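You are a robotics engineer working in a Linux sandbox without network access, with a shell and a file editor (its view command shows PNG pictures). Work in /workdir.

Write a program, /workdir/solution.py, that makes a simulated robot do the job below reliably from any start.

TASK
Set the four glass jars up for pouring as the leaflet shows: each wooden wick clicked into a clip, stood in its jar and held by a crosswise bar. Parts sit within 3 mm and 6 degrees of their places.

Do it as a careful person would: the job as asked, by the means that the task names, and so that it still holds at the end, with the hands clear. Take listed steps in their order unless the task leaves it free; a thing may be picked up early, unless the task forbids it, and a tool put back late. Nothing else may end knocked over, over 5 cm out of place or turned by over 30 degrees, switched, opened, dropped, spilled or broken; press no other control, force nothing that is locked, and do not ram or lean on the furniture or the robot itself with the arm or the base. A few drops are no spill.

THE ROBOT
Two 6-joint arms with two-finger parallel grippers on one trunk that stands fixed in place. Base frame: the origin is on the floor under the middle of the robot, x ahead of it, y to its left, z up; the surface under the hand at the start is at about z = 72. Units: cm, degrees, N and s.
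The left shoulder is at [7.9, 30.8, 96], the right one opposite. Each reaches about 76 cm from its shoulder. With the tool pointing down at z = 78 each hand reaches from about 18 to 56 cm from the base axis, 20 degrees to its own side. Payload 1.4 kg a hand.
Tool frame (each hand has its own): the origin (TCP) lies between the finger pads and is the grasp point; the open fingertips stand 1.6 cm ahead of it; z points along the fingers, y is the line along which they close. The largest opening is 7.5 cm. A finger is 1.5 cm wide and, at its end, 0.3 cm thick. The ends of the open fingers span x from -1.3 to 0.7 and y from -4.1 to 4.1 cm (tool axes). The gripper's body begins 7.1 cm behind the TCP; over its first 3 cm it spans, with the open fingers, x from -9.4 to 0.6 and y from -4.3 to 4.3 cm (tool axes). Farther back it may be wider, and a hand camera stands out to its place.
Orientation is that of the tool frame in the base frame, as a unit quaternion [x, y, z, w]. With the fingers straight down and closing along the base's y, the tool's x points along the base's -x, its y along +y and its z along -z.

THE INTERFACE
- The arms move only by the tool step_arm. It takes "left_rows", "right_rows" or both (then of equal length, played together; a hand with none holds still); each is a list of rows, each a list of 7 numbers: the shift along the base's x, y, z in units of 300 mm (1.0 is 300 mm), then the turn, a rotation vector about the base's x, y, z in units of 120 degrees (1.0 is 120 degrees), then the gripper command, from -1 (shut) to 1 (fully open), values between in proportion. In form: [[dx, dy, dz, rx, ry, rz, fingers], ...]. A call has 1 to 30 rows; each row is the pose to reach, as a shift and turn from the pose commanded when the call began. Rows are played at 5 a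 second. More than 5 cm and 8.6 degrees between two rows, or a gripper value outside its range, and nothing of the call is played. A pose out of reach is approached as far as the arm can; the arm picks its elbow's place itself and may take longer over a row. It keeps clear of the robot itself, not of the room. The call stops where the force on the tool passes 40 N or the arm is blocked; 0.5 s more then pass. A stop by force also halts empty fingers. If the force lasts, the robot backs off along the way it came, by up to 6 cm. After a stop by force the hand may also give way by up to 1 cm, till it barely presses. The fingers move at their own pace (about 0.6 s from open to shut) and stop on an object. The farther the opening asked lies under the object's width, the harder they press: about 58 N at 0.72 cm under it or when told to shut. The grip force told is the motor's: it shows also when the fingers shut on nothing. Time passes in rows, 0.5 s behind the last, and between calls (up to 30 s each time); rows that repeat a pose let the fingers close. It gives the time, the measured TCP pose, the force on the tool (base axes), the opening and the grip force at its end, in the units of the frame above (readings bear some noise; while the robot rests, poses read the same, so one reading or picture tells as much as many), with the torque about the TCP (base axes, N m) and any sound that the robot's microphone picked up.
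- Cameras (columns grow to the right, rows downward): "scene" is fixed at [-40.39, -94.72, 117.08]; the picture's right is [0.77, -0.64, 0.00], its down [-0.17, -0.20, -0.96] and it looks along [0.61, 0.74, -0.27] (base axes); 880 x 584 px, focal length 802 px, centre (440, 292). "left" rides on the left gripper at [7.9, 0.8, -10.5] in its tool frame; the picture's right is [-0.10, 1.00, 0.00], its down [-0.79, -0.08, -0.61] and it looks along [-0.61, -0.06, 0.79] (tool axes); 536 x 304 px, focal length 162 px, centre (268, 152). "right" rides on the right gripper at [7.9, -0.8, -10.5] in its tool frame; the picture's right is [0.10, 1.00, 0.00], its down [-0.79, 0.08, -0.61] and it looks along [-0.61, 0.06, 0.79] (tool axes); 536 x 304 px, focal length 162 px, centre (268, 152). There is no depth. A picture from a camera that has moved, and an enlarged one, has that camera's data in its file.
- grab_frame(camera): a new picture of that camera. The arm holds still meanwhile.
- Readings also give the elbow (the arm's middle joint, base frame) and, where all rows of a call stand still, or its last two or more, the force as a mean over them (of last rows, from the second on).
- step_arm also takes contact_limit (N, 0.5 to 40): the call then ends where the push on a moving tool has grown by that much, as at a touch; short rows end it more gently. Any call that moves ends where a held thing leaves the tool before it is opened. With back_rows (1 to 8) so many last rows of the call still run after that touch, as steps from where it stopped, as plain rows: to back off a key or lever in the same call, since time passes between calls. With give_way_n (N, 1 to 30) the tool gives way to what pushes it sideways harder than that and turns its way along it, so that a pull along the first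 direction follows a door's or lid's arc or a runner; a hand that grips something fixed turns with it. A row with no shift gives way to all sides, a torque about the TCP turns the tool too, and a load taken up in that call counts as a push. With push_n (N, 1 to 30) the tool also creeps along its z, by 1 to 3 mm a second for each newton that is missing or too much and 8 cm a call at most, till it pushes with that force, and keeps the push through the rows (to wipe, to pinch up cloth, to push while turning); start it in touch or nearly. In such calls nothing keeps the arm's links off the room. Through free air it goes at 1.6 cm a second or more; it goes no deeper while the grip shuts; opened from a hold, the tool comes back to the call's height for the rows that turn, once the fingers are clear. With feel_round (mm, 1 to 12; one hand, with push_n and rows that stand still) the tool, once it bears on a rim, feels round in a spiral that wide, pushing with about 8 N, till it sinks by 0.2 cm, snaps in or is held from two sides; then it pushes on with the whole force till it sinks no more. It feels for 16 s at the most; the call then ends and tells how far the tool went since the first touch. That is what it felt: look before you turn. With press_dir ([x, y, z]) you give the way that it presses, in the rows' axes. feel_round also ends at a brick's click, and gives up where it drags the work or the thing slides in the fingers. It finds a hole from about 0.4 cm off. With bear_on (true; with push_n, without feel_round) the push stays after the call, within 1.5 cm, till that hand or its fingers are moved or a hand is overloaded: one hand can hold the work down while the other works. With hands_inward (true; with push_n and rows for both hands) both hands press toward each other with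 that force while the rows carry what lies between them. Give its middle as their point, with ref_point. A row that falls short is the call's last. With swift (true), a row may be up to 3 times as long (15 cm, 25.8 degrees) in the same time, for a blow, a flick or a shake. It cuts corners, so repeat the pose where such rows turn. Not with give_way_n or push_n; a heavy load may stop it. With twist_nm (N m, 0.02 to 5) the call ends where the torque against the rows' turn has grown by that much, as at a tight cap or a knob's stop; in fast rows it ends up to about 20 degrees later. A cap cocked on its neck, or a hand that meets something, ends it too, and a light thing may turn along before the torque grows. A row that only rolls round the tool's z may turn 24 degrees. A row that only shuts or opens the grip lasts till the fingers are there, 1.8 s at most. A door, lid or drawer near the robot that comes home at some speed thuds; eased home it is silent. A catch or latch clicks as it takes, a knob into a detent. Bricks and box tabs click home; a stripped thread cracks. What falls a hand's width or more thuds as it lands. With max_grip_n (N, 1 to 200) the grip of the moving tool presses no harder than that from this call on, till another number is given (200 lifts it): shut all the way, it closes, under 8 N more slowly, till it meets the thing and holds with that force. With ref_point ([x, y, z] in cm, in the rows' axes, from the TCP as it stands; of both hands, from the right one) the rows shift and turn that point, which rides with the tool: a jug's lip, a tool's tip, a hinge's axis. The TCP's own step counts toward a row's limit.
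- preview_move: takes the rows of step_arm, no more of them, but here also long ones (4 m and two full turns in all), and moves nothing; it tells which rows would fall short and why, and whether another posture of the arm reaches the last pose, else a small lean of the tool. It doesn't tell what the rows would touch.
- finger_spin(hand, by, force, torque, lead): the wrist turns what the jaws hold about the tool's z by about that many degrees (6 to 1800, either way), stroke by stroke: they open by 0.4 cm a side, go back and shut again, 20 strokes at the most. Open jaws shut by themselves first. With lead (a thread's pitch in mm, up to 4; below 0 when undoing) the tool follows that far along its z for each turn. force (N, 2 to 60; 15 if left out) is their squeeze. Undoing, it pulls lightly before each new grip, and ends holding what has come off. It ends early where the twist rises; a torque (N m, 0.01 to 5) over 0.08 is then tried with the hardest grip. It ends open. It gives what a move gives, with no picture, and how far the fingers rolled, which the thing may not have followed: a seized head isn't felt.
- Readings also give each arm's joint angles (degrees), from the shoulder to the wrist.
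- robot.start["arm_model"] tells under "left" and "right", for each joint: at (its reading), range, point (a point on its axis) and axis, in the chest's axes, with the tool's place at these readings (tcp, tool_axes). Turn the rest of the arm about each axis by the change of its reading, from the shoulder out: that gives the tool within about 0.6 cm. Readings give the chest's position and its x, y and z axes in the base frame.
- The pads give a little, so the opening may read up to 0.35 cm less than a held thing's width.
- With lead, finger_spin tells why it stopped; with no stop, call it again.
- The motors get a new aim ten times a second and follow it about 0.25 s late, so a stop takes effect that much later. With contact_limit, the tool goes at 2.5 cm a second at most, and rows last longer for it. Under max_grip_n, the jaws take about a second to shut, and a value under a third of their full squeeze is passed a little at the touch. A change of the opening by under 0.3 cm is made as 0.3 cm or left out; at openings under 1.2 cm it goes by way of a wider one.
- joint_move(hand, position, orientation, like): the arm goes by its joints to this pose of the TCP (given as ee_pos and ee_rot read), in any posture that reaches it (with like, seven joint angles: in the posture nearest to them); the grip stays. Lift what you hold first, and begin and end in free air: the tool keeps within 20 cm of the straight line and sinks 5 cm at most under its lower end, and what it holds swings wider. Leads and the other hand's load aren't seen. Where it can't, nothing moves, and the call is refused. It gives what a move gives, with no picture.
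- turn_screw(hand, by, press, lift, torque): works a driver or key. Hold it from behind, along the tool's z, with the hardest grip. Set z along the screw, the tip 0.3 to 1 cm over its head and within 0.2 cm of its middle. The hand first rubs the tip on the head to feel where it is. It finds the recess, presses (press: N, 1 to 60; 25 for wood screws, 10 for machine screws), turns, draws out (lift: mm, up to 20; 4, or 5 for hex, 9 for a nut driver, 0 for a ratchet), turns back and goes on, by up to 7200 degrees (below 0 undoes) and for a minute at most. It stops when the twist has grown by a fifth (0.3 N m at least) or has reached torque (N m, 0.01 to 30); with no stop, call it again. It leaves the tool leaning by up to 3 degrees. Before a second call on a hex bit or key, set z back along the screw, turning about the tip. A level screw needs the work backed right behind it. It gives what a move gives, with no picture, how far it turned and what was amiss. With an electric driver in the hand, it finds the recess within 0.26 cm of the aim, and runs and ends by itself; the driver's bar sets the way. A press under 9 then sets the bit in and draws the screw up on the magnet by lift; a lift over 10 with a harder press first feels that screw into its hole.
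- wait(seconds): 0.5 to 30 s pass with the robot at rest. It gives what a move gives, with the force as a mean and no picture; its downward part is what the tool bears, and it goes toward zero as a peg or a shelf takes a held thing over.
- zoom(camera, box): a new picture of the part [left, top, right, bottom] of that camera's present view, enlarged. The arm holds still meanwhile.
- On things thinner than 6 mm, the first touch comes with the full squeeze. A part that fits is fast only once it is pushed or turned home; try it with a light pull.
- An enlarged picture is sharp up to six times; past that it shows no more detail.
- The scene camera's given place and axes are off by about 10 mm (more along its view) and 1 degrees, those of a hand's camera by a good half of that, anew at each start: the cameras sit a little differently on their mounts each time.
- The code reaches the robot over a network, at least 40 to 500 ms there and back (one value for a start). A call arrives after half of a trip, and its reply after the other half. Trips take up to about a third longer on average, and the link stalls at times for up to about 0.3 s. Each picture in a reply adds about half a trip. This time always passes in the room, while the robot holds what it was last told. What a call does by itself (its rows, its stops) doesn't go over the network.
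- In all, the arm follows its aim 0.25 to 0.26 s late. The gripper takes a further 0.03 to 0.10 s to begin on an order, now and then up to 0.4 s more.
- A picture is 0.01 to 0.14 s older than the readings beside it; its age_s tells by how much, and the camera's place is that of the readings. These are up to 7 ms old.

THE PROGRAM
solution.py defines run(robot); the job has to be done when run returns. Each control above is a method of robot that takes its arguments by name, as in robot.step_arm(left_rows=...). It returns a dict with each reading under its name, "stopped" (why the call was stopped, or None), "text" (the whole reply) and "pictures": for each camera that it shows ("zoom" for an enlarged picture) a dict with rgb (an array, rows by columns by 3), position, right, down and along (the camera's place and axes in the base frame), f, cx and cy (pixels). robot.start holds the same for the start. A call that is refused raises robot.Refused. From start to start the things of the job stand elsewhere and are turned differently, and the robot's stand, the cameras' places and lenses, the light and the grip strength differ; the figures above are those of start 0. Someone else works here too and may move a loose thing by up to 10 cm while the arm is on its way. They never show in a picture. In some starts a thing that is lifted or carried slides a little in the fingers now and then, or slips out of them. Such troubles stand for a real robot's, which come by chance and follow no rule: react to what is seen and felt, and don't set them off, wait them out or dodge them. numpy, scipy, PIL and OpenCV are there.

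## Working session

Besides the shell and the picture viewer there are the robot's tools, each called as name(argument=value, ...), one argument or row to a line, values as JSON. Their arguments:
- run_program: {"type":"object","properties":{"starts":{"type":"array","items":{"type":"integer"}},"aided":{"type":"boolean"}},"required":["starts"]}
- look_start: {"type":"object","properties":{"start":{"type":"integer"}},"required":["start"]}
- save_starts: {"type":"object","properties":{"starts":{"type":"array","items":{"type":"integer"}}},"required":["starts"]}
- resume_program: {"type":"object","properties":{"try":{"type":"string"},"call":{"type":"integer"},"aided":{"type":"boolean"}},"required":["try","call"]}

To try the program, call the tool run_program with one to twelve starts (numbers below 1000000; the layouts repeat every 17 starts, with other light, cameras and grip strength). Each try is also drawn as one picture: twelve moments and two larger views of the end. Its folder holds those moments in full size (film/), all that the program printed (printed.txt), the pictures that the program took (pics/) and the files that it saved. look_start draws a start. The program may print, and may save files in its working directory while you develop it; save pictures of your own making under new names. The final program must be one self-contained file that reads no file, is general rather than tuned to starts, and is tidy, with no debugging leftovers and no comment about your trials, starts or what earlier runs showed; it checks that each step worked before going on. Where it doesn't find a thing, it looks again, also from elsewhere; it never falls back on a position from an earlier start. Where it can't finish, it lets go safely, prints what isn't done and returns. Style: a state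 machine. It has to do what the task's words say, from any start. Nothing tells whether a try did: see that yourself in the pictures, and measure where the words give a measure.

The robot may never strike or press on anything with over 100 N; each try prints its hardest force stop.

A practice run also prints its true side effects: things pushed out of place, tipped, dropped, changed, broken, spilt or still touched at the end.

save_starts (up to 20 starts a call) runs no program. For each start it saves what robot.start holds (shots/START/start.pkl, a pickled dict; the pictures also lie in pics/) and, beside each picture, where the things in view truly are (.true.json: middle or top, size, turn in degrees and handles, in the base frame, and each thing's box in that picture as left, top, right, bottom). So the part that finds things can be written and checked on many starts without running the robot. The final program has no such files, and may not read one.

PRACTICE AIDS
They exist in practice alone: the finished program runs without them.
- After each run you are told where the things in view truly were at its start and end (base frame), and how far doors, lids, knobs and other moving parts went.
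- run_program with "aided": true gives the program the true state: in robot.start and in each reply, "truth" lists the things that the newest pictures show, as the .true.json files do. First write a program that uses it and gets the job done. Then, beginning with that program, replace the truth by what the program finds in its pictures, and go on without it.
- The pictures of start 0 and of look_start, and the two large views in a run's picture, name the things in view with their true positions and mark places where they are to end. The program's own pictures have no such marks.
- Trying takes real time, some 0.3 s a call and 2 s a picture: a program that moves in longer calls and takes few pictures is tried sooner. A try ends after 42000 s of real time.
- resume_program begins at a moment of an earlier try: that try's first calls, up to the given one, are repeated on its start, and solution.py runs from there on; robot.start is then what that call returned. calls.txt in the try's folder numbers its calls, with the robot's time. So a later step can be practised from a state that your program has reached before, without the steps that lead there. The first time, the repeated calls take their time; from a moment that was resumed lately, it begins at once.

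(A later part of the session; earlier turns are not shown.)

```bash
cd /workdir && cat an_bar.py; python3 an_bar.py 033 030 | head -90; grep -n "class Bar" -A42 src/models.py
```

```text
import sys,re,glob,numpy as np
np.set_printoptions(precision=2,suppress=True,linewidth=250,floatmode='fixed',sign=' ')
def vec(s): return np.array([float(x) for x in s.split()])
for run in sys.argv[1:]:
  for d in sorted(glob.glob(f'runs/{run}*')):
    L=open(d+'/dbg.txt').read().split('== install')[1:]
    for seg in L:
        seg=re.split(r'== (?:choose|recover)',seg)[0]
        if 'load bar' not in seg: continue
        R=re.findall(r'RESULT (clipped wick|bar) (\d) \[(.*?)\] (\S+) (\S+)',seg)
        st=[vec(x) for x in re.findall(r'steer \S+ \[(.*?)\]',seg)]
        ms=re.findall(r'miss \[.*?\] \[.*?\] \[(.*?)\]',seg)
        en=re.search(r'entered \[(.*?)\]',seg); se=re.search(r'seated \[(.*?)\]',seg)
        if not en or not se: continue
        side=re.search(r'travel (\w+)',seg[seg.index('load bar')-600:])[1]
        c=[vec(r[2])[:2] for r in R if r[0][0]=='c']; b=[vec(r[2]) for r in R if r[0]=='bar']
        print(d[-2:],R[0][1],'before',c[0],'after',c[1] if len(c)>1 else None,'|d| %.2f'%np.linalg.norm(c[1]-c[0]) if len(c)>1 else '','maxsteer %.2f'%max(np.linalg.norm(s) for s in st),'ent',vec(en[1])[[0,1,2,5]],'seat',vec(se[1])[[0,1,2,5]],'bar',b[0] if b else None)
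51 0 before [ 0.01  0.03] after [-0.17  0.05] |d| 0.18 maxsteer 0.28 ent [-0.19 -0.05  0.04 -0.25] seat [-0.19  0.02  0.11 -0.19] bar [-0.09 -0.03 -0.00]
51 1 before [-0.13  0.03] after [-0.18  0.09] |d| 0.08 maxsteer 0.28 ent [-0.07  0.02  0.35 -0.18] seat [ 0.09  0.15  0.06  0.07] bar [ 0.18  0.07 -0.00]
51 2 before [-0.01 -0.03] after [-0.01 -0.01] |d| 0.02 maxsteer 0.13 ent [-0.04  0.09  0.21  0.19] seat [-0.19  0.02  0.06 -0.55] bar [-0.13 -0.00 -0.00]
51 3 before [ 0.12 -0.04] after [ 0.13 -0.04] |d| 0.01 maxsteer 0.73 ent [ 0.04 -0.11  0.48 -0.29] seat [-0.06 -0.05  0.07  0.66] bar [-0.01 -0.03  0.00]
52 0 before [-0.04  0.06] after [ 0.02  0.04] |d| 0.06 maxsteer 0.18 ent [-0.18  0.03  0.19 -0.05] seat [-0.21  0.06  0.33 -0.10] bar [-0.12  0.07 -0.00]
52 1 before [ 0.04 -0.02] after [-0.18  0.10] |d| 0.25 maxsteer 0.22 ent [-0.12 -0.06  0.31 -0.08] seat [-0.05 -0.26 -0.00 -0.52] bar [-0.01 -0.18 -0.00]
52 2 before [ 0.08  0.07] after [ 0.03  0.02] |d| 0.07 maxsteer 0.30 ent [-0.08 -0.06  0.25  0.08] seat [ 0.02  0.26  0.17  0.04] bar [ 0.03  0.28 -0.00]
52 2 before [-0.02  0.20] after [-0.13 -0.15] |d| 0.37 maxsteer 0.38 ent [-0.04 -0.00  0.24  0.03] seat [-0.14 -0.13  0.07 -0.19] bar [-0.02 -0.12 -0.00]
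52 3 before [ 0.09  0.13] after [-0.06 -0.06] |d| 0.24 maxsteer 0.12 ent [-0.10 -0.12  0.22  0.15] seat [-0.07  0.08  0.06 -0.02] bar [-0.02  0.09  0.00]
53 0 before [-0.10  0.03] after [-0.11  0.03] |d| 0.01 maxsteer 0.25 ent [-0.20  0.02  0.32  0.04] seat [-0.02 -0.05 -0.00 -0.34] bar [-0.06 -0.05 -0.00]
53 1 before [ 0.10 -0.02] after [ 0.10 -0.02] |d| 0.00 maxsteer 0.32 ent [-0.05  0.05  0.29  0.17] seat [-0.08  0.05  0.00 -0.53] bar [ 0.04  0.02 -0.06]
53 2 before [ 0.06  0.05] after None  maxsteer 0.26 ent [-0.07 -0.08  0.32 -0.11] seat [-0.22 -0.08  0.64  0.12] bar None
53 2 before [-0.11 -0.08] after [-0.11 -0.08] |d| 0.00 maxsteer 0.23 ent [-0.09 -0.06  0.31 -0.01] seat [-0.18  0.01  0.11 -0.14] bar [-0.05  0.03 -0.00]
53 3 before [ 0.07  0.05] after None  maxsteer 0.28 ent [-0.14 -0.04  0.15  0.04] seat [-0.17 -0.05  0.42  0.04] bar None
53 3 before [-0.24 -0.18] after [-0.16 -0.11] |d| 0.11 maxsteer 0.45 ent [-0.23  0.03 -0.02  0.19] seat [-0.18 -0.01  0.21  0.09] bar [-0.10 -0.02 -0.00]
55 0 before [ 0.06 -0.02] after [ 0.02  0.01] |d| 0.05 maxsteer 0.23 ent [-0.12  0.10  0.16  0.29] seat [-0.14  0.09  0.25  0.36] bar [-0.08  0.07 -0.00]
55 1 before [ 0.06 -0.04] after [-0.05  0.05] |d| 0.14 maxsteer 0.35 ent [-0.11  0.12  0.27  0.05] seat [ 0.09 -0.05 -0.00  0.04] bar [ 0.06 -0.01 -0.00]
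55 2 before [ 0.09 -0.06] after [ 0.10 -0.04] |d| 0.02 maxsteer 0.27 ent [-0.14 -0.09 -0.03 -0.20] seat [-0.15 -0.10  0.10 -0.19] bar [-0.12 -0.06 -0.00]
55 3 before [ 0.06  0.02] after [ 0.07  0.00] |d| 0.02 maxsteer 0.15 ent [-0.08 -0.14  0.17 -0.10] seat [-0.09 -0.15  0.25 -0.10] bar [-0.07 -0.11 -0.00]
56 0 before [ 0.06  0.06] after [ 0.06  0.06] |d| 0.00 maxsteer 0.26 ent [-0.11 -0.04  0.10 -0.03] seat [-0.27 -0.01  0.32 -0.36] bar [-0.02 -0.02  0.00]
56 1 before [ 0.03  0.03] after [ 0.05  0.03] |d| 0.02 maxsteer 0.22 ent [-0.25  0.05 -0.01  0.06] seat [-0.28 -0.00  0.09 -0.11] bar [-0.09 -0.03 -0.00]
56 2 before [ 0.07  0.05] after [ 0.06  0.06] |d| 0.01 maxsteer 0.09 ent [-0.05  0.11  0.24  0.09] seat [-0.12  0.04  0.07 -0.22] bar [ 0.02 -0.01 -0.00]
56 3 before [-0.01 -0.07] after [-0.30 -0.04] |d| 0.29 maxsteer 0.30 ent [-0.16 -0.07  0.01 -0.05] seat [-0.28  0.02  0.22 -0.06] bar [-0.14 -0.02 -0.00]
56 3 before [ 0.05  0.02] after [-0.00  0.04] |d| 0.05 maxsteer 0.26 ent [-0.06  0.06  0.26  0.07] seat [-0.09 -0.01  0.07 -0.09] bar [ 0.02 -0.05 -0.00]
57 0 before [-0.13  0.03] after [-0.02  0.02] |d| 0.11 maxsteer 0.19 ent [-0.18 -0.12  0.19 -0.03] seat [-0.15 -0.08  0.27  0.04] bar [-0.11 -0.05 -0.00]
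57 1 before [ 0.04  0.01] after [-0.11  0.09] |d| 0.17 maxsteer 0.21 ent [-0.17  0.09  0.21  0.11] seat [-0.17 -0.04  0.06 -0.16] bar [-0.09 -0.00 -0.00]
57 2 before [ 0.02 -0.02] after [-0.12 -0.09] |d| 0.16 maxsteer 0.08 ent [-0.06  0.07  0.22 -0.01] seat [ 0.01 -0.03  0.02 -0.13] bar [ 0.09 -0.05 -0.00]
57 3 before [-0.09 -0.04] after [-0.25 -0.00] |d| 0.16 maxsteer 0.16 ent [-0.13  0.01  0.25 -0.07] seat [-0.08 -0.07 -0.00 -0.09] bar [-0.04 -0.08 -0.00]
57 3 before [-0.05  0.00] after [-0.07  0.01] |d| 0.02 maxsteer 0.10 ent [-0.13  0.05  0.24  0.07] seat [-0.12 -0.02  0.05 -0.33] bar [-0.03 -0.03 -0.00]
46 0 before [ 0.06 -0.02] after [-0.05 -0.02] |d| 0.11 maxsteer 0.23 ent [-0.09 -0.18  0.18 -0.32] seat [-0.04  0.05 -0.01 -0.22] bar [ 0.00  0.06 -0.00]
46 1 before [ 0.05 -0.02] after [-0.01 -0.02] |d| 0.06 maxsteer 0.20 ent [-0.15  0.01  0.25  0.06] seat [ 0.05  0.00 -0.01 -0.18] bar [ 0.07  0.00 -0.00]
46 2 before [ 0.02 -0.07] after [ 0.02 -0.07] |d| 0.00 maxsteer 0.25 ent [-0.16  0.05  0.28  0.21] seat [-0.00 -0.01  0.05  0.25] bar [ 0.03 -0.03  0.00]
46 3 before [-0.00 -0.02] after [-0.05  0.01] |d| 0.06 maxsteer 0.14 ent [-0.18  0.13  0.23  0.26] seat [ 0.04  0.09  0.04  0.16] bar [ 0.05  0.08  0.00]
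47 1 before [ 0.12  0.02] after [ 0.06  0.05] |d| 0.07 maxsteer 0.20 ent [-0.07  0.11 -0.08  0.01] seat [-0.01  0.03 -0.02 -0.57] bar [ 0.05  0.03 -0.00]
47 2 before [-0.05  0.06] after None  maxsteer 1.25 ent [-0.18  0.00  0.47  0.25] seat [ 0.13  0.19  0.49  0.32] bar None
47 2 before [-0.07  0.10] after [-0.08  0.10] |d| 0.01 maxsteer 1.30 ent [-0.11 -0.01  0.28  0.16] seat [ 0.01  0.02 -0.01  0.01] bar [-0.03 -0.09 -0.00]
47 3 before [ 0.02  0.06] after [ 0.01  0.06] |d| 0.01 maxsteer 0.16 ent [-0.12 -0.05  0.33 -0.11] seat [-0.07  0.02 -0.01  0.16] bar [-0.08  0.05 -0.00]
48 0 before [ 0.04  0.01] after [ 0.04  0.01] |d| 0.00 maxsteer 0.25 ent [-0.12  0.00  0.26 -0.05] seat [ 0.02 -0.10  0.05 -0.17] bar [ 0.07 -0.14 -0.00]
48 1 before [ 0.01  0.03] after [-0.00  0.03] |d| 0.01 maxsteer 0.25 ent [-0.18  0.07  0.12  0.03] seat [-0.10  0.06 -0.03 -0.13] bar [-0.06  0.03 -0.00]
48 2 before [ 0.12 -0.03] after [-0.09 -0.09] |d| 0.22 maxsteer 0.29 ent [-0.13 -0.19 -0.06  0.03] seat [-0.00 -0.01 -0.00  0.05] bar [ 0.04 -0.01 -0.00]
48 3 before [ 0.08  0.01] after [-0.09 -0.01] |d| 0.17 maxsteer 0.29 ent [-0.19 -0.03  0.11  0.07] seat [ 0.01  0.04  0.04 -0.40] bar [ 0.10  0.03 -0.00]
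49 0 before [ 0.08 -0.05] after [-0.00 -0.07] |d| 0.08 maxsteer 0.15 ent [-0.09 -0.13  0.29 -0.24] seat [ 0.04  0.05 -0.05 -0.22] bar [ 0.15  0.05  0.00]
49 1 before [ 0.10 -0.00] after [ 0.09  0.01] |d| 0.01 maxsteer 0.18 ent [-0.11 -0.04  0.20  0.03] seat [ 0.01 -0.04  0.01 -0.06] bar [ 0.03 -0.03 -0.00]
49 2 before [ 0.04  0.03] after [-0.01  0.03] |d| 0.05 maxsteer 0.12 ent [-0.17  0.10  0.10  0.10] seat [-0.07  0.01  0.05 -0.24] bar [-0.01 -0.00  0.00]
49 3 before [ 0.02 -0.03] after [-0.12  0.04] |d| 0.16 maxsteer 0.15 ent [-0.12  0.07  0.15  0.05] seat [-0.06  0.01  0.09 -0.18] bar [ 0.04 -0.01  0.00]
50 0 before [ 0.07 -0.01] after [ 0.08 -0.01] |d| 0.01 maxsteer 0.32 ent [-0.12  0.00  0.34  0.10] seat [ 0.07 -0.01  0.03 -0.04] bar [ 0.13 -0.01 -0.00]
50 1 before [-0.05  0.06] after [-0.05  0.08] |d| 0.02 maxsteer 0.20 ent [-0.04  0.17  0.24  0.18] seat [ 0.04  0.07 -0.03  0.01] bar [ 0.10  0.09 -0.00]
50 2 before [ 0.05  0.07] after [ 0.02  0.06] |d| 0.03 maxsteer 0.18 ent [-0.05  0.04  0.07  0.15] seat [ 0.06 -0.09 -0.06 -0.10] bar [ 0.07 -0.11 -0.00]
50 3 before [-0.02 -0.06] after [-0.02 -0.04] |d| 0.02 maxsteer 0.17 ent [ 0.00 -0.09  0.30  0.36] seat [ 0.03  0.12  0.02  0.23] bar [ 0.05  0.12  0.00]
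54 1 before [ 0.01  0.01] after [-0.01 -0.01] |d| 0.03 maxsteer 0.23 ent [-0.21 -0.02  0.20 -0.67] seat [-0.06 -0.01  0.01 -0.48] bar [ 0.00 -0.02 -0.00]
54 2 before [-0.07 -0.01] after [-0.05 -0.01] |d| 0.02 maxsteer 0.13 ent [-0.17  0.06  0.19  0.04] seat [ 0.01 -0.07  0.04 -0.09] bar [ 0.05 -0.08 -0.00]
54 3 before [ 0.15  0.09] after [ 0.07  0.03] |d| 0.10 maxsteer 0.24 ent [-0.14 -0.13  0.36  0.17] seat [ 0.00 -0.11  0.05 -0.24] bar [ 0.04 -0.05 -0.00]
132:class Bar(Shape):
133-    """A slab with a slot, on two feet; its length runs along x."""
134-    SLAB, TOP = 0.7, 1.6
135-
136-    def __init__(self):
137-        super().__init__(0.25, 0.1, (0, 0, self.TOP))
138-        self.loop(rectangle(-3.8, 3.8, -1.1, 1.1, self.TOP))
139-        self.loop(rectangle(-0.783, 0.783, -0.129, 0.129, self.TOP), 0.13)
140-        self.loop(rectangle(-1.12, 1.12, -0.5, 0.5, self.SLAB))
141-        self.block(cuboid(-3.8, 3.8, -1.1, 1.1, self.SLAB, self.TOP))
142-        foot = [(3.8, self.TOP), (3.8, 0), (2.99, 0), (2.72, 0.35), (2.72, self.SLAB)]
143-        for y in (-1.1, 1.1):
144-            self.edge((-2.72, y, self.SLAB), (2.72, y, self.SLAB))
145-        for side in (-1, 1):
146-            faces = [np.array([(side * x, y, z) for x, z in foot]) for y in (-1.1, 1.1)]
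147-            self.block(np.vstack(faces))
148-            for face in faces:
149-                for a, b in zip(face, face[1:]):
150-                    self.edge(a, b)
151-            for i in (1, 2):
152-                self.edge(faces[0][i], faces[1][i])
153-
154-
155-class Threaded(Stalk):
156-    """A clipped wick under the bar that holds it."""
157-
158-    def __init__(self):
159-        super().__init__()
160-        rim = Jar.HEIGHT - Jar.BED
161-        self.block(cuboid(-3.8, 3.8, -1.1, 1.1, rim, rim + Bar.TOP - Bar.SLAB))
162-
163-
164-class Fingers(Shape):
165-    """The fingers' outlines as their own camera sees them, in the tool frame less an origin."""
166-
167-    def __init__(self, width, origin):
168-        super().__init__(0.12)
169-        outer = [(0.65, 0.22, 1.46), (0.65, 0.29, 1.16), (0.65, 0.70, -1.19), (0.65, 2.44, -5.34)]
170-        inner = [(-0.57, 0, 1.46), (-1.33, 0, 0.66), (-1.73, 0, 0.16), (-2.42, 0, -0.84), (-4.0, 0, -3.34)]
171-        tip = [(0.65, 0.03, 1.59), (0.65, 0.15, 1.59)]
172-        for side in (-1, 1):
173-            for line, step in ((outer, None), (inner, None), (tip, 0.02)):
174-                points = np.array([(x, side * (y + width / 2), z) for x, y, z in line]) - origin
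```

```bash
cd /workdir; cat res.py
```

```text
import sys,re,glob,numpy as np
np.set_printoptions(precision=2,suppress=True,linewidth=200)
for run in sys.argv[1:]:
  for d in sorted(glob.glob(f'runs/{run}*')):
    last={}; 
    for l in open(d+'/dbg.txt'):
        m=re.search(r'RESULT (jar|clipped wick|bar) (\d) \[(.*?)\] (\S+) (\S+) (\w+)',l)
        if m: last.setdefault((m[1][0],int(m[2])),[]).append((np.array([float(x) for x in m[3].split()]),float(m[5]),m[6]))
    print(d[5:])
    for k in 'jcb':
        print('  ',k,' | '.join(' '.join('%.2f%s'%(np.hypot(*v[0][:2]),'' if v[2]=='True' else '!') for v in last.get((k,p),[])) for p in range(4)))
```

```bash
cd /workdir && grep -n "does not go down" runs/033*/dbg.txt; f=runs/033_start53/dbg.txt; for n in $(grep -n "does not go down" $f | cut -d: -f1); do sed -n "$((n-42)),$((n+2))p" $f | cut -c1-220; echo ------; done
```

```text
runs/033_start53/dbg.txt:1113:[356 c721] TROUBLE the bar does not go down to its place
runs/033_start53/dbg.txt:1221:[388 c788] TROUBLE the bar does not go down to its place
[344 c694]   miss [-0.08  0.06  0.21 -0.61  0.    0.14] [ 1.  1.  1. -1.  1. -1.] [ 0.09 -0.   -0.05] [ 0.5 -0.4 -0.8]
[344 c695]   flatten 0.67 0.67 [ 38.77 -14.92  72.79   0.09  -0.37  -0.78] [ 38.76 -14.92  72.8    0.02  -0.23  -0.79]
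[345 c695] find bar 0.67 0 [ 0.06  0.06 -0.13  0.33 -0.13 -0.04] at [ 38.76 -14.92  72.8    0.02  -0.23  -0.79]
[345 c695] steer 0.06 [ 0.03 -0.05]
[345 c695] grasp error [ 0.03 -0.05  0.08 -0.12 -0.17 -0.18]
[345 c697]   miss [-0.02  0.16 -0.6   0.62  0.04 -0.05] [ 0. -1. -1.  1.  0.  0.] [0.13 0.03 0.09] [ 1.8  0.8 -0.7]
[345 c697] == deliver 832.4
[346 c698] load bar 0.7 83 [ 0.08 -0.   -0.04  0.11 -0.28  0.27] in hand [ 0.01 -0.    0.12 -0.2  -0.11 -0.22] width 2.13
[346 c698] seating 0.24
[346 c698] == install 832.4
[346 c698] travel right [ 45.22  -1.07  87.8    2.95 -19.27   9.06] height 88.08 q [38. 39. 74. 44. 99. 29.]
[346 c699]   miss [ 0.01 -0.45  0.55 -0.17 -0.17  0.11] [ 1.  1. -1.  1. -1. -1.] [-0.14 -0.03  0.1 ] [-3.2 -2.1 -1.4]
[347 c700] anchor right jig 0.63 291 [ 0.2  -0.28 -0.21 -0.43  0.43 -0.08] fix [-0.11 -0.82 -0.59  4.91  0.26 -1.78]
[347 c701]   flatten 0.51 0.49 [44.65  4.39 73.7  -0.06 -0.22  8.49] [44.72  4.45 73.55 -0.27  0.01  8.4 ]
[348 c701] find clipped wick 0.51 0 [-0.03  0.05 -0.   -0.03  0.04 -0.03] at [44.72  4.45 73.55 -0.27  0.01  8.4 ]
[348 c701] RESULT clipped wick 2 [0.06 0.05 0.  ] 0.27 -0.89 True
[348 c701] travel right [ 44.33   4.35  86.3    2.95 -19.27   9.06] height 87.8 q [ 44.  47.  63.  47. 101.  35.]
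[348 c702]   miss [ 0.27 -0.21 -0.3   0.04  0.13  0.11] [ 1.  1.  1. -1.  1.  1.] [-0.03  0.27  0.35] [-2.6 -2.3 -1. ]
[349 c703] anchor right jig 0.62 297 [ 0.19 -0.19 -0.15 -0.08  0.41  0.21] fix [ 0.09 -1.1  -0.8   5.52  0.35 -1.73]
[350 c704] load bar 0.75 82 [ 0.02  0.01 -0.04 -0.18  0.16  0.09] in hand [ 0.    0.01  0.17 -0.08  0.08 -0.35] width 2.13
[350 c705]   miss [-0.05  0.31  0.38 -0.5   0.11 -0.01] [ 1. -1.  1. -1.  1.  1.] [ 0.03 -0.08 -0.43] [4.  5.8 0. ]
[351 c706] anchor right jig 0.62 290 [ 0.08 -0.07 -0.11 -0.27  0.5  -0.16] fix [ 0.28 -1.29 -0.95  5.84  0.06 -1.86]
[351 c706] steer 0.26 [ 0.02 -0.26]
[351 c707]   trim [ 0.02 -0.26] [ 0.22 -0.36] [ 0.17 -0.01  0.07 -0.59  0.1  -0.01] -0.94
[351 c708]   trim [ 0.1  -0.01] [0.09 0.15] [ 0.01  0.05 -0.03  0.42  0.    0.02] -1.08
[351 c709]   trim [-0.04 -0.13] [ 0.07 -0.26] [ 0.02 -0.02 -0.04 -0.21 -0.   -0.01] -1.11
[352 c710] anchor right jig 0.61 289 [ 0.12 -0.09  0.01  0.01  0.2  -0.16] fix [ 0.36 -1.36 -1.06  6.43 -0.04 -1.65]
[352 c710] steer 0.19 [ 0.15 -0.12]
[352 c711]   trim [ 0.15 -0.12] [0.21 0.  ] [ 0.02 -0.03  0.06 -0.02 -0.07  0.01] -1.11
[352 c712]   trim [ 0.11 -0.1 ] [0.16 0.  ] [-0.01  0.   -0.01 -0.01  0.   -0.  ] -1.11
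[352 c713]   trim [ 0.12 -0.1 ] [0.17 0.  ] [ 0.   -0.02 -0.    0.01  0.   -0.  ] -1.11
[352 c714]   trim [ 0.12 -0.1 ] [0.17 0.  ] [ 0.04  0.07 -0.05  0.01  0.02  0.01] -1.11
[353 c715] anchor right jig 0.62 288 [-0.03  0.09  0.05  0.02 -0.07  0.12] fix [ 0.48 -1.45 -1.04  6.61 -0.13 -1.44]
[353 c715] steer 0.08 [0.08 0.01]
[353 c716]   miss [-0.06 -0.04 -0.43  0.1   0.07  0.09] [ 1.  1.  1. -1.  1.  0.] [0.19 0.09 0.25] [ 0.1  0.7 -0.4]
[354 c717] anchor right jig 0.62 276 [-0.11 -0.02  0.02  0.08 -0.5   0.04] fix [ 0.45 -1.36 -1.    6.52 -0.14 -1.56]
[354 c717] steer 0.06 [-0.03 -0.05]
[354 c718] entered [-0.07 -0.08  0.32 -0.29 -0.12 -0.11]
[354 c719]   miss [ 0.04 -0.56 -0.48  0.73  0.18 -0.18] [-1.  1.  1. -1. -1. -1.] [0.08 0.03 0.66] [0.1 0.1 1.5]
[355 c720] anchor right jig 0.62 274 [-0.05 -0.07  0.01 -0.03 -0.21 -0.03] fix [ 0.34 -1.38 -0.98  6.08  0.12 -1.7 ]
[356 c721] load bar 0.63 82 [-0.27 -0.05  0.19 -0.16  0.57 -0.01] in hand [ 0.2  -0.   -0.11 -0.02  0.67 -0.37] width 2.13
[356 c721] seated [-0.22 -0.08  0.64 -0.15  0.02  0.12] [0.1 0.1 1.5]
[356 c721] TROUBLE the bar does not go down to its place
[356 c721] == recover 859.8
[356 c723]   miss [ 0.01  0.2  -0.18  0.25  0.11 -0.06] [ 0. -1. -1.  1.  0.  0.] [-0.02 -0.06 -0.1 ] [2.5 2.1 0.5]
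------
[375 c762]   flatten 0.7 0.64 [ 40.77 -23.94  72.75  -0.44   0.22 172.02] [ 40.75 -23.93  72.8   -0.01   0.06 172.  ]
[376 c762] find bar 0.7 128 [-0.04  0.19 -0.05 -0.38  0.27  0.01] at [ 40.77 -23.94  72.75  -0.44   0.22 172.02]
[376 c763]   miss [-0.22 -0.03  0.02 -0.12  0.11  0.03] [ 1.  1.  1. -1.  1.  1.] [ 0.07 -0.16  0.01] [-0.7 -0.7  0.5]
[376 c764]   flatten 0.68 0.46 [ 40.84 -23.91  72.57   0.03  -0.21 172.08] [ 40.69 -23.9   72.8   -0.06  -0.2  171.86]
[377 c764] find bar 0.68 127 [ 0.07  0.04 -0.18  0.47 -0.43  0.06] at [ 40.84 -23.91  72.57   0.03  -0.21 172.08]
[377 c764] steer 0.18 [ 0.02 -0.18]
[377 c764] grasp error [ 0.02 -0.17  0.2  -0.54  0.28 -0.34]
[377 c766]   miss [-0.03 -0.14 -0.12  0.16  0.09  0.03] [ 0. -1. -1.  1.  0.  0.] [ 0.07 -0.03  0.12] [ 1.2 -0.5  0.4]
[377 c766] == deliver 911.9
[378 c767] load bar 0.71 90 [ 0.04 -0.01 -0.03  0.19 -0.34  0.25] in hand [ 0.05 -0.    0.22 -0.28 -0.52 -0.19] width 2.13
[378 c767] seating 0.12
[378 c767] == install 911.9
[378 c767] travel right [ 46.72  -9.13  88.38   1.56 -11.3    9.09] height 77.97 q [27. 39. 72. 53. 94. 19.]
[378 c768]   miss [ 0.11 -0.79  1.02 -0.55 -0.18  0.05] [ 1.  1. -1.  1. -1. -1.] [-0.21  0.06  0.14] [-3.  -2.1 -1.7]
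[379 c769] anchor right jig 0.64 254 [ 0.04 -0.63  0.14 -0.82 -0.23 -0.38] fix [-0.27 -0.15 -0.42  4.68 -0.24 -1.68]
[379 c770]   flatten 0.55 0.51 [45.96 -3.72 73.81 -0.26 -0.47  8.61] [46.06 -3.64 73.55 -0.55 -0.14  8.29]
[380 c770] find clipped wick 0.55 0 [-0.    0.03  0.   -0.5  -0.02 -0.31] at [46.06 -3.64 73.55 -0.55 -0.14  8.29]
[380 c770] RESULT clipped wick 3 [0.07 0.05 0.  ] 0.57 -1.0 True
[380 c770] travel right [ 45.83  -3.7   86.88   1.56 -11.3    9.09] height 88.38 q [33. 45. 65. 54. 94. 25.]
[380 c771]   miss [ 0.22 -0.51  0.76 -0.54  0.31  0.08] [ 1.  1.  1. -1.  1.  1.] [-0.1   0.06  0.07] [-5.5 -3.8 -2.3]
[381 c772] anchor right jig 0.66 265 [ 0.2  -0.21 -0.15 -0.18  0.43  0.2 ] fix [-0.22 -0.78 -0.28  4.87  0.66 -1.5 ]
[382 c773] load bar 0.6 91 [-0.01 -0.01 -0.01 -0.06  0.3  -0.07] in hand [ 0.07 -0.01  0.22 -0.26 -0.21 -0.13] width 2.13
[382 c774]   miss [-0.    0.29  0.   -0.23  0.02  0.05] [ 1. -1.  1. -1.  0.  1.] [ 0.04  0.02 -0.22] [-2.8 -2.2 -1.6]
[383 c775] anchor right jig 0.66 259 [ 0.1  -0.14 -0.07 -0.06  0.3  -0.1 ] fix [-0.02 -0.98 -0.43  5.31  0.52 -1.68]
[383 c775] steer 0.28 [ 0.08 -0.27]
[383 c776]   trim [ 0.08 -0.27] [ 0.31 -0.18] [ 0.14  0.01 -0.   -0.51  0.01 -0.  ] -0.99
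[383 c777]   trim [ 0.21 -0.04] [0.18 0.33] [ 0.02  0.   -0.06  0.45  0.01  0.01] -1.05
[383 c778]   trim [ 0.06 -0.13] [ 0.16 -0.  ] [ 0.01  0.01  0.07  0.04 -0.11 -0.09] -1.05
[383 c779]   trim [-0.01 -0.13] [ 0.12 -0.18] [ 0.1  -0.01  0.02 -0.37  0.08  0.09] -0.95
[384 c780] anchor right jig 0.66 257 [ 0.01 -0.05  0.04  0.04 -0.25 -0.05] fix [ 0.08 -1.12 -0.5   5.61  0.43 -1.55]
[384 c780] steer 0.11 [ 0.11 -0.02]
[384 c781]   miss [-0.04 -0.37  0.58 -0.51 -0.01 -0.07] [ 0.  1.  1. -1.  0.  0.] [ 0.01 -0.04  0.05] [-6.4 -2.7 -2.1]
[385 c782] anchor right jig 0.68 233 [-0.09  0.04  0.03  0.01 -0.24  0.02] fix [ 0.09 -1.17 -0.46  5.38  0.55 -1.53]
[385 c782] steer 0.21 [-0.19 -0.08]
[385 c783]   trim [-0.19 -0.08] [-0.04 -0.45] [-0.09 -0.03 -0.02 -0.19  0.03  0.  ] -1.08
[385 c784]   trim [-0.06 -0.1 ] [ 0.06 -0.23] [ 0.02  0.05 -0.11 -0.13 -0.03  0.  ] -1.13
[386 c785] anchor right jig 0.69 233 [-0.05  0.03 -0.04 -0.05  0.07  0.08] fix [ 0.   -1.13 -0.43  5.17  0.67 -1.57]
[386 c785] steer 0.03 [-0.03  0.01]
[386 c786] entered [-0.14 -0.04  0.15 -0.18  0.08  0.04]
[387 c787] anchor right jig 0.69 232 [ 0.08 -0.    0.16 -0.    0.05 -0.01] fix [-0.05 -1.1  -0.47  5.25  0.65 -1.66]
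[388 c788] load bar 0.65 89 [-0.1  -0.01  0.11 -0.24  0.35  0.01] in hand [ 0.14 -0.    0.09 -0.08  0.18 -0.18] width 2.13
[388 c788] seated [-0.17 -0.05  0.42 -0.43  0.48  0.04] [-6.1 -3.6  2. ]
[388 c788] TROUBLE the bar does not go down to its place
[388 c788] == recover 935.5
[388 c790]   miss [ 0.01  0.23  0.21  0.17 -0.    0.01] [ 0. -1. -1.  1.  0.  0.] [-0.18 -0.11 -0.29] [-1.7 -1.2 -0.9]
------
```

```bash
cd /workdir && cat src/sight.py
```

```text
class Sight:
    """Finds the things with the hands' cameras and keeps the scene and the hands' poses true."""
    GOOD = 0.52
    THREADED = Threaded()

    def __init__(self, scene):
        self.scene, self.latest = scene, None

    def look(self, hand, points=None, margin=1.0, hide=()):
        """A picture without the hand's load."""
        load = [apply(hand.carried, hand.load.kind.shape.corners)] if hand.load else []
        self.latest = hand.look(points, margin, load + list(hide))
        return self.latest

    def shape_of(self, kind, place):
        """What shows of a thing at this pose."""
        scene = self.scene
        if kind is JIG:
            return Jig([thing.pocket for thing in scene.things if thing.kind is JAR and thing.pocket is not None])
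        if kind is JAR and distances(apply(place, Z), scene.jig.place, JIG.bulk) == 0:
            return Jig.JAR
        if kind is STALK and any(thing.kind is BAR and apart(thing.place, place) < 1 for thing in scene.things):
            return self.THREADED
        return kind.shape

    def discover(self, hand, kind, guess, half):
        """Search widely for the jig or the mat. Gives its pose, or None."""
        view, shape = self.look(hand), self.shape_of(kind, guess)
        yaws = range(-48, 49, 4) if kind is JIG else range(-24, 25, 4)
        fits = candidates(view, shape, guess, (3, 3, 1.5, 4, 4, 5), half, yaws, 14, 0.7)
        for fit in fits if kind is KIT else ():
            grid = np.mgrid[Kit.NEAR + 1:-2:1.0, 1 - Kit.SIDE:Kit.SIDE:1.0, MAT:1].reshape(3, -1).T
            pixels = view.project(apply(fit.place, grid))
            blue = view.warmth(pixels[view.shows(pixels)]) < 0
            fit.score *= min(1.0, 0.35 + blue.sum() / max(len(blue), 100))
        fit = best(fits)
        show('discover', view, (shape, fit.place))  #D
        note('discover', kind.name, fit.score, fit.count, pz(fit.place), np.sort([f.score for f in fits])[-4:])  #D
        if 0.42 < fit.score < 0.64:
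            view = self.look(hand, apply(fit.place, shape.corners), 3)
            fit = locate(view, shape, upright(*fit.place[:2, 3], TABLE, heading(fit.place)), (3, 3, 1.5, 4, 4, 5), 3, (-4, 0, 4))
            show('discover', view, (shape, fit.place)); note('discover close', fit.score, pz(fit.place))  #D
        return hand.level(fit.place, TABLE) if fit.score > 0.58 and tilt(fit.place) < 9 else None

    def anchor(self, hand, base, half=0.0):
        """Mend the hand's pose by the jig or the mat. False if too little of it is seen.

        Both have a repeating pattern, so a fit must be the better the farther it would move the hand.
        """
        def mended(fit):
            return base.place @ inverse(fit.place) @ hand.place

        def worth(fit):
            step = gap(hand.place, mended(fit))
            likely = apart(hand.told, mended(fit)) < 4.5 and np.linalg.norm(step[3:]) < 0.14
            return likely * fit.score - 0.04 * max(np.linalg.norm(step[:3]) - 1, 0)

        fronts = [thing.corners for thing in self.scene.things
                  if thing.pocket is not None and (thing.kind is BAR or base.kind is KIT)]
        view, shape = self.look(hand, base.corners, 1.5, fronts), self.shape_of(base.kind, base.place)
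        fits = [locate(view, shape, base.place, base.kind.spread, wide, (-4, 0, 4)) for wide in {0.0, half}]
        if max(map(worth, fits)) < 0.6:
            fits += candidates(view, shape, base.place, base.kind.spread, 4.0, (-6, -3, 0, 3, 6), 8, 0.4)
        fit = max(fits, key=worth)
        show('anchor', view, (shape, fit.place))  #D
        note('anchor', hand.side, base.kind.name, fit.score, fit.count, deg(gap(hand.place, mended(fit))), 'fix', deg(np.r_[hand.offset, hand.twist]))  #D
        if worth(fit) < 0.5:
            return False
        hand.mend(mended(fit))
        return True

    def orient(self, hand, point, half=0.0):
        """Mend the hand's pose by what lies nearer to a point, the jig or the mat, or else by the other."""
        return any(self.anchor(hand, base, half) for base in self.scene.bases(point))

    def tie(self, hand, other, post):
        """The hand knows the mat; the other hand has found the jig from the point post. Make the two agree.

        A hand's place is read well, but not its turn, so the line between the two hands tells how all is turned.
        """
        scene, view = self.scene, self.look(hand)
        fit = locate(view, JIG.shape, scene.jig.place, JIG.spread, 5.0, range(-9, 10, 3), 6)
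        flat = upright(*fit.place[:2, 3], TABLE, heading(fit.place))
        show('tie', view, (JIG.shape, fit.place)); note('tie', fit.score, deg(gap(scene.jig.place, fit.place)))  #D
        if fit.score > 0.6:
            place = track([view], JIG.shape, flat, (2, 2, 0.02, 0.05, 0.05, 3), (6, 3, 2), fit.place).place
            agree = scene.jig.place @ inverse(upright(*place[:2, 3], TABLE, heading(place)))
            seen, read = (between(post, point) for point in (apply(agree, hand.place[:3, 3]), hand.told[:3, 3]))
            swing = read @ inverse(seen)
            note('swing', pz(swing), 'left over', gap(swing @ agree @ hand.place, hand.told)[:3])  #D
            for who, base, change in ((other, scene.jig, swing), (hand, scene.kit, swing @ agree)):
                who.mend(change @ who.place)
                scene.move_base(base, change @ base.place)

    def rest(self, view, kind, fit):
        """Try whether a thing that fits badly lies in another way: flat, leaning or on its side."""
        thing, least = Thing(kind, fit.place), max(fit.score + 0.06, 0.6)
        flat = upright(0, 0, max(self.scene.floor(kind, thing.middle) - MAT / 2, TABLE + MAT / 2), heading(fit.place))
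        rests = [] if thing.fallen and kind is not BAR else [np.eye(4)] * (tilt(fit.place) > 4) + kind.slants
        rests += kind.falls if thing.fallen or kind is BAR else []
        spread = np.maximum(kind.spread, (0, 0, 0.5, 5, 5, 0))
        for rest in rests if fit.score < 0.7 else ():
            for yaw in (0, 180):
                guess = Thing(kind, flat @ pose(turn(Z, yaw)) @ rest)
                place = shift(*(thing.middle - guess.middle)[:2], 0) @ guess.place
                other = best(candidates(view, kind.shape, place, spread, 1.1 + kind.bulk[3] / 10, (-8, 0, 8), 2))
                if other.score > least:
                    fit, least = other, other.score
        return fit

    def flatten(self, view, kind, shape, fit):
        """A small thing's tilt and distance show poorly: have it stand flat if that fits as well."""
        height = self.scene.floor(kind, fit.place[:3, 3])
        if kind is JAR or tilt(fit.place) > (18 if kind is BAR else 8) or abs(fit.place[2, 3] - height) > 0.6:
            return fit
        flat = upright(*fit.place[:2, 3], height, heading(fit.place))
        level = track([view], shape, flat, (1, 1, 0.02, 0.5, 0.5, 5), (4, 2, 2), fit.place)
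        note('  flatten', fit.score, level.score, pz(fit.place), pz(level.place))  #D
        return Fit(level.place, max(level.score, fit.score)) if level.score > fit.score - 0.05 else fit

    def find(self, hand, thing, half=0.4, least=GOOD):
        """See a thing again, within half of where it was. False if it is not there."""
        kind, view = thing.kind, self.look(hand, thing.corners, 0.5 + half)
        shape = self.shape_of(kind, thing.place)
        fit = locate(view, shape, thing.place, kind.spread, half, (0,) if kind is JAR else (-5, 0, 5))
        fit = self.flatten(view, kind, shape, self.rest(view, kind, fit) if half > 1 else fit)
        show('find ' + kind.name, view, (shape, fit.place))  #D
        note('find', kind.name, fit.score, fit.count, deg(gap(thing.place, fit.place)), 'at', pz(fit.place))  #D
        if fit.score > least:
            thing.place = fit.place
        return fit.score > least

    def fit_load(self, hand, place, square):
        """Fit the load near a pose, and if that fits badly, as slid from the pose square."""
        kind = hand.load.kind
        corners, edge_on = apply(place, kind.shape.corners), kind in (WICK, STALK)
        view, shape = hand.look(np.vstack([corners, corners - Z]), 1.0), self.shape_of(kind, place)
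        spread = (0.15, 0.1, 0.15, 0.7, 1.0, 0.7) if edge_on else (0.4, 0.15, 0.4, 1.5, 3, 1.5)
        fit = track([view], shape, square, spread, (10, 6, 3, 2), place, hand.place)
        if fit.score < 0.62 and kind is not WICK:
            slides = [shift(x, 0, z) for x in (-0.5, 0.5) for z in (-0.5, 0, 0.5, 1)]
            slides += [pose(turn(Y, angle)) for angle in (-12, -8, -4, 4, 8, 12)]
            guesses = [raised(square, -drop) for drop in (-0.5, 0.5, 1, 1.5, 2, 2.5)]
            guesses += [] if edge_on else [hand.place @ slide @ inverse(hand.place) @ square for slide in slides]
            other = best(track([view], shape, guess, spread, (10, 6, 3, 2), None, hand.place) for guess in guesses)
            fit = other if other.score > fit.score + 0.05 else fit
        show('load', view, (shape, fit.place))  #D
        return fit

    def see_load(self, hand):
        """See how the load sits in the fingers. A jar may have slid far and swung round. False if it is not seen."""
        kind, square = hand.load.kind, hand.place @ hand.squared()
        fit = self.fit_load(hand, hand.carried, square)
        if fit.score < 0.55 and kind is JAR:
            view, tips, spread = hand.look(), hand.place @ shift(0, 0, 0.8), (1, 0.15, 1, 1.5, 8, 1.5)
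            guesses = [tips @ pose(turn(Y, angle)) @ inverse(tips) @ raised(square, -drop)
                       for angle in range(-80, 81, 8) for drop in range(-2, 5)]
            rough = best(track([view], kind.shape, guess, spread, (12, 6, 3, 2), None, hand.place) for guess in guesses)
            show('load wide', view, (kind.shape, rough.place)); note('load wide', fit.score, rough.score)  #D
            fit = best([fit, self.fit_load(hand, rough.place, rough.place)])
        note('load', kind.name, fit.score, fit.count, deg(gap(hand.carried, fit.place)), 'in hand', deg(gap(inverse(hand.grasp.tool), inverse(hand.place) @ fit.place)), 'width', hand.width)  #D
        seen = fit.score > (0.5 if kind is JAR else 0.45)
        if seen:
            hand.held = inverse(hand.place) @ fit.place
        return seen

    def see_tip(self, hand):
        """See by where the wood ends whether the held wick has slid. Against other wood that does not show."""
        zs, view = np.arange(4.0, -2.6, -0.03), hand.look(apply(hand.carried, [4 * Z, -2.6 * Z]), 1.0)
        edge = Wick.HALF * np.sign(apply(inverse(hand.carried), view.eye[:3, 3])[0])
        grid = np.stack(np.broadcast_arrays(edge, np.array([-0.3, 0.3, -0.07, 0, 0.07]), zs[:, None]), -1)
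        pixels = view.project(apply(hand.carried, grid))
        behind, middle = (part.max(1) for part in np.split(view.warmth(pixels), [2], 1))
        wood = np.median(middle[:60])
        votes = np.sign(middle - (behind + wood) / 2 + 0.08) * (view.shows(pixels).all(1) & (behind < wood - 0.25))
        end = 1 + np.cumsum(votes).argmax()
        show('tip', view, (WICK.shape, hand.carried)); note('tip', zs[end - 1], votes[:end][-15:].sum(), votes[end:][:15].sum())  #D
        if votes[:end][-15:].sum() > 12 and votes[end:][:15].sum() < -12 and abs(zs[end]) > 0.45:
            hand.correct(zs[end] * Z)

    def wick_in(self, clip):
        """How far the wick in a clip's slit lies off its middle, by where the wood ends. None if that is not seen."""
        view, xs = self.latest, np.arange(0.2, 1.05, 0.01)
        side = np.sign(apply(inverse(clip.place), view.eye[:3, 3])[0])
        grid = np.stack(np.broadcast_arrays(side * xs[:, None], np.linspace(-0.04, 0.04, 5), Clip.REST), -1)
        warmth = view.warmth(view.project(apply(clip.place, grid))).mean(1)
        drops = np.convolve(warmth, np.sign(np.arange(-5, 6)) / 5, "valid")
        return side * (xs[5 + drops.argmax()] - 0.63) if drops.max() > 0.12 else None

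    def clip_on(self, hand):
        """How well a clip is seen on the foot of the held wick."""
        view = hand.look(apply(hand.carried, CLIP.shape.corners), 1.0)
        fit = best([track([view], CLIP.shape, hand.carried @ shift(x, 0, z), (0.2, 0.2, 0.2, 2, 2, 2), (8, 4, 2))
                    for x in (-0.25, 0, 0.25) for z in (-0.3, 0, 0.2)])
        show('clip on', view, (CLIP.shape, fit.place)); note('clip on', hand.load.kind.name, fit.score, deg(gap(hand.carried, fit.place)))  #D
        return fit.score

    def survey(self, hand, centre):
        """(picture, middle, half size) for each quarter of the table round a point, and for the whole."""
        parts = [(centre + (x, y, 0), (7, 10)) for x in (-6, 6) for y in (-9, 9)] + [(centre, (14, 20))]
        shots = [(self.look(hand, middle + rectangle(-x, x, -y, y, 0), 2.8), middle, (x, y))
                 for middle, (x, y) in parts]
        for shot in shots:  #D
            show('survey', shot[0])  #D
        note('survey centre', centre)  #D
        return shots

    def doubt(self, kind, place):
        """How much better than otherwise a fit must be, because a thing is unlikely to lie so."""
        scene, thing = self.scene, Thing(kind, place)
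        afloat = abs(thing.corners[:, 2].min() - scene.floor(kind, thing.middle)) > 1.6
        outside = not Kit.NEAR - 3 < apply(inverse(scene.kit.place), thing.middle)[0] < (12 if kind is JAR else 4)
        return 0.06 * (afloat + 2 * outside + sum(np.linalg.norm(thing.middle - void) < 1.5 for void in scene.voids))

    def spot(self, shots, kind, rest):
        """Fits of things of one kind that lie in one way; rest is their pose on the ground."""
        rough, fits, views, shape = [], [], [shot[0] for shot in shots], kind.shape
        yaws = range(0, 360 if tilt(rest) > 45 else 1 if kind is JAR else 180, kind.step)
        for view, middle, half in shots:
            guess = upright(*middle[:2], TABLE + MAT / 2, 0) @ rest
            cell = 1.2 * max(shape.cell, 1.2 / float(view.scale(apply(guess, shape.middle))))
            rough += sweep(view, shape, guess, half, yaws, cell, 8)
        for start in sorted(rough, key=lambda fit: -fit.score)[:24]:
            middle, corners = apply(start.place, shape.middle), apply(start.place, shape.corners)
            if any(np.linalg.norm(middle - apply(f.place, shape.middle)) < 2 and f.score > 0.68 for f in fits):
                continue
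            view = max(views, key=lambda v: v.shows(v.project(corners)).mean() + v.f / 1e4)
            fit = track([view], shape, start.place, kind.spread, (7, 4, 2))
            fit = polish(view, shape, fit, start.place, kind.spread)
            if fit.score > 0.4:
                fits.append(self.flatten(view, kind, shape, self.rest(view, kind, fit)))
        return sorted((fit for fit in fits if fit.score > 0.56 + self.doubt(kind, fit.place)), key=lambda fit: -fit.score)

    def scan(self, hand, centre, kinds):
        """Enter all things of these kinds that lie round a point."""
        scene, shots = self.scene, self.survey(hand, centre)
        for kind in kinds:
            seen = []
            for rest in [np.eye(4), *kind.falls]:
                for fit in self.spot(shots, kind, rest):
                    middle = Thing(kind, fit.place).middle
                    if len(seen) < 4 and all(distances(middle, thing.place, kind.bulk) > 0.5 for thing in seen):
                        seen += filter(None, [scene.enter(kind, fit.place)])
                        note('scan', kind.name, fit.score, pz(fit.place))  #D
                if scene.missing(kind) <= 0:
                    break
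            unseen = sorted(set(scene.loose(kind)) - set(seen), key=lambda t: np.linalg.norm(t.middle - centre))
            for thing in unseen[:max(-scene.missing(kind), 0)]:
                scene.things.remove(thing)
            show('scan', shots[4][0], *[(kind.shape, t.place) for t in seen])  #D

    def visit_homes(self, hand, centre, kind):
        """Look for a missing thing in the rack or at the pockets near a point."""
        for place in self.scene.homes(kind):
            thing = Thing(kind, place)
            if self.scene.missing(kind) > 0 and apart(place, pose(None, centre)) < 14:
                if self.find(hand, thing, 1.2, 0.62):
                    self.scene.enter(kind, thing.place)
```

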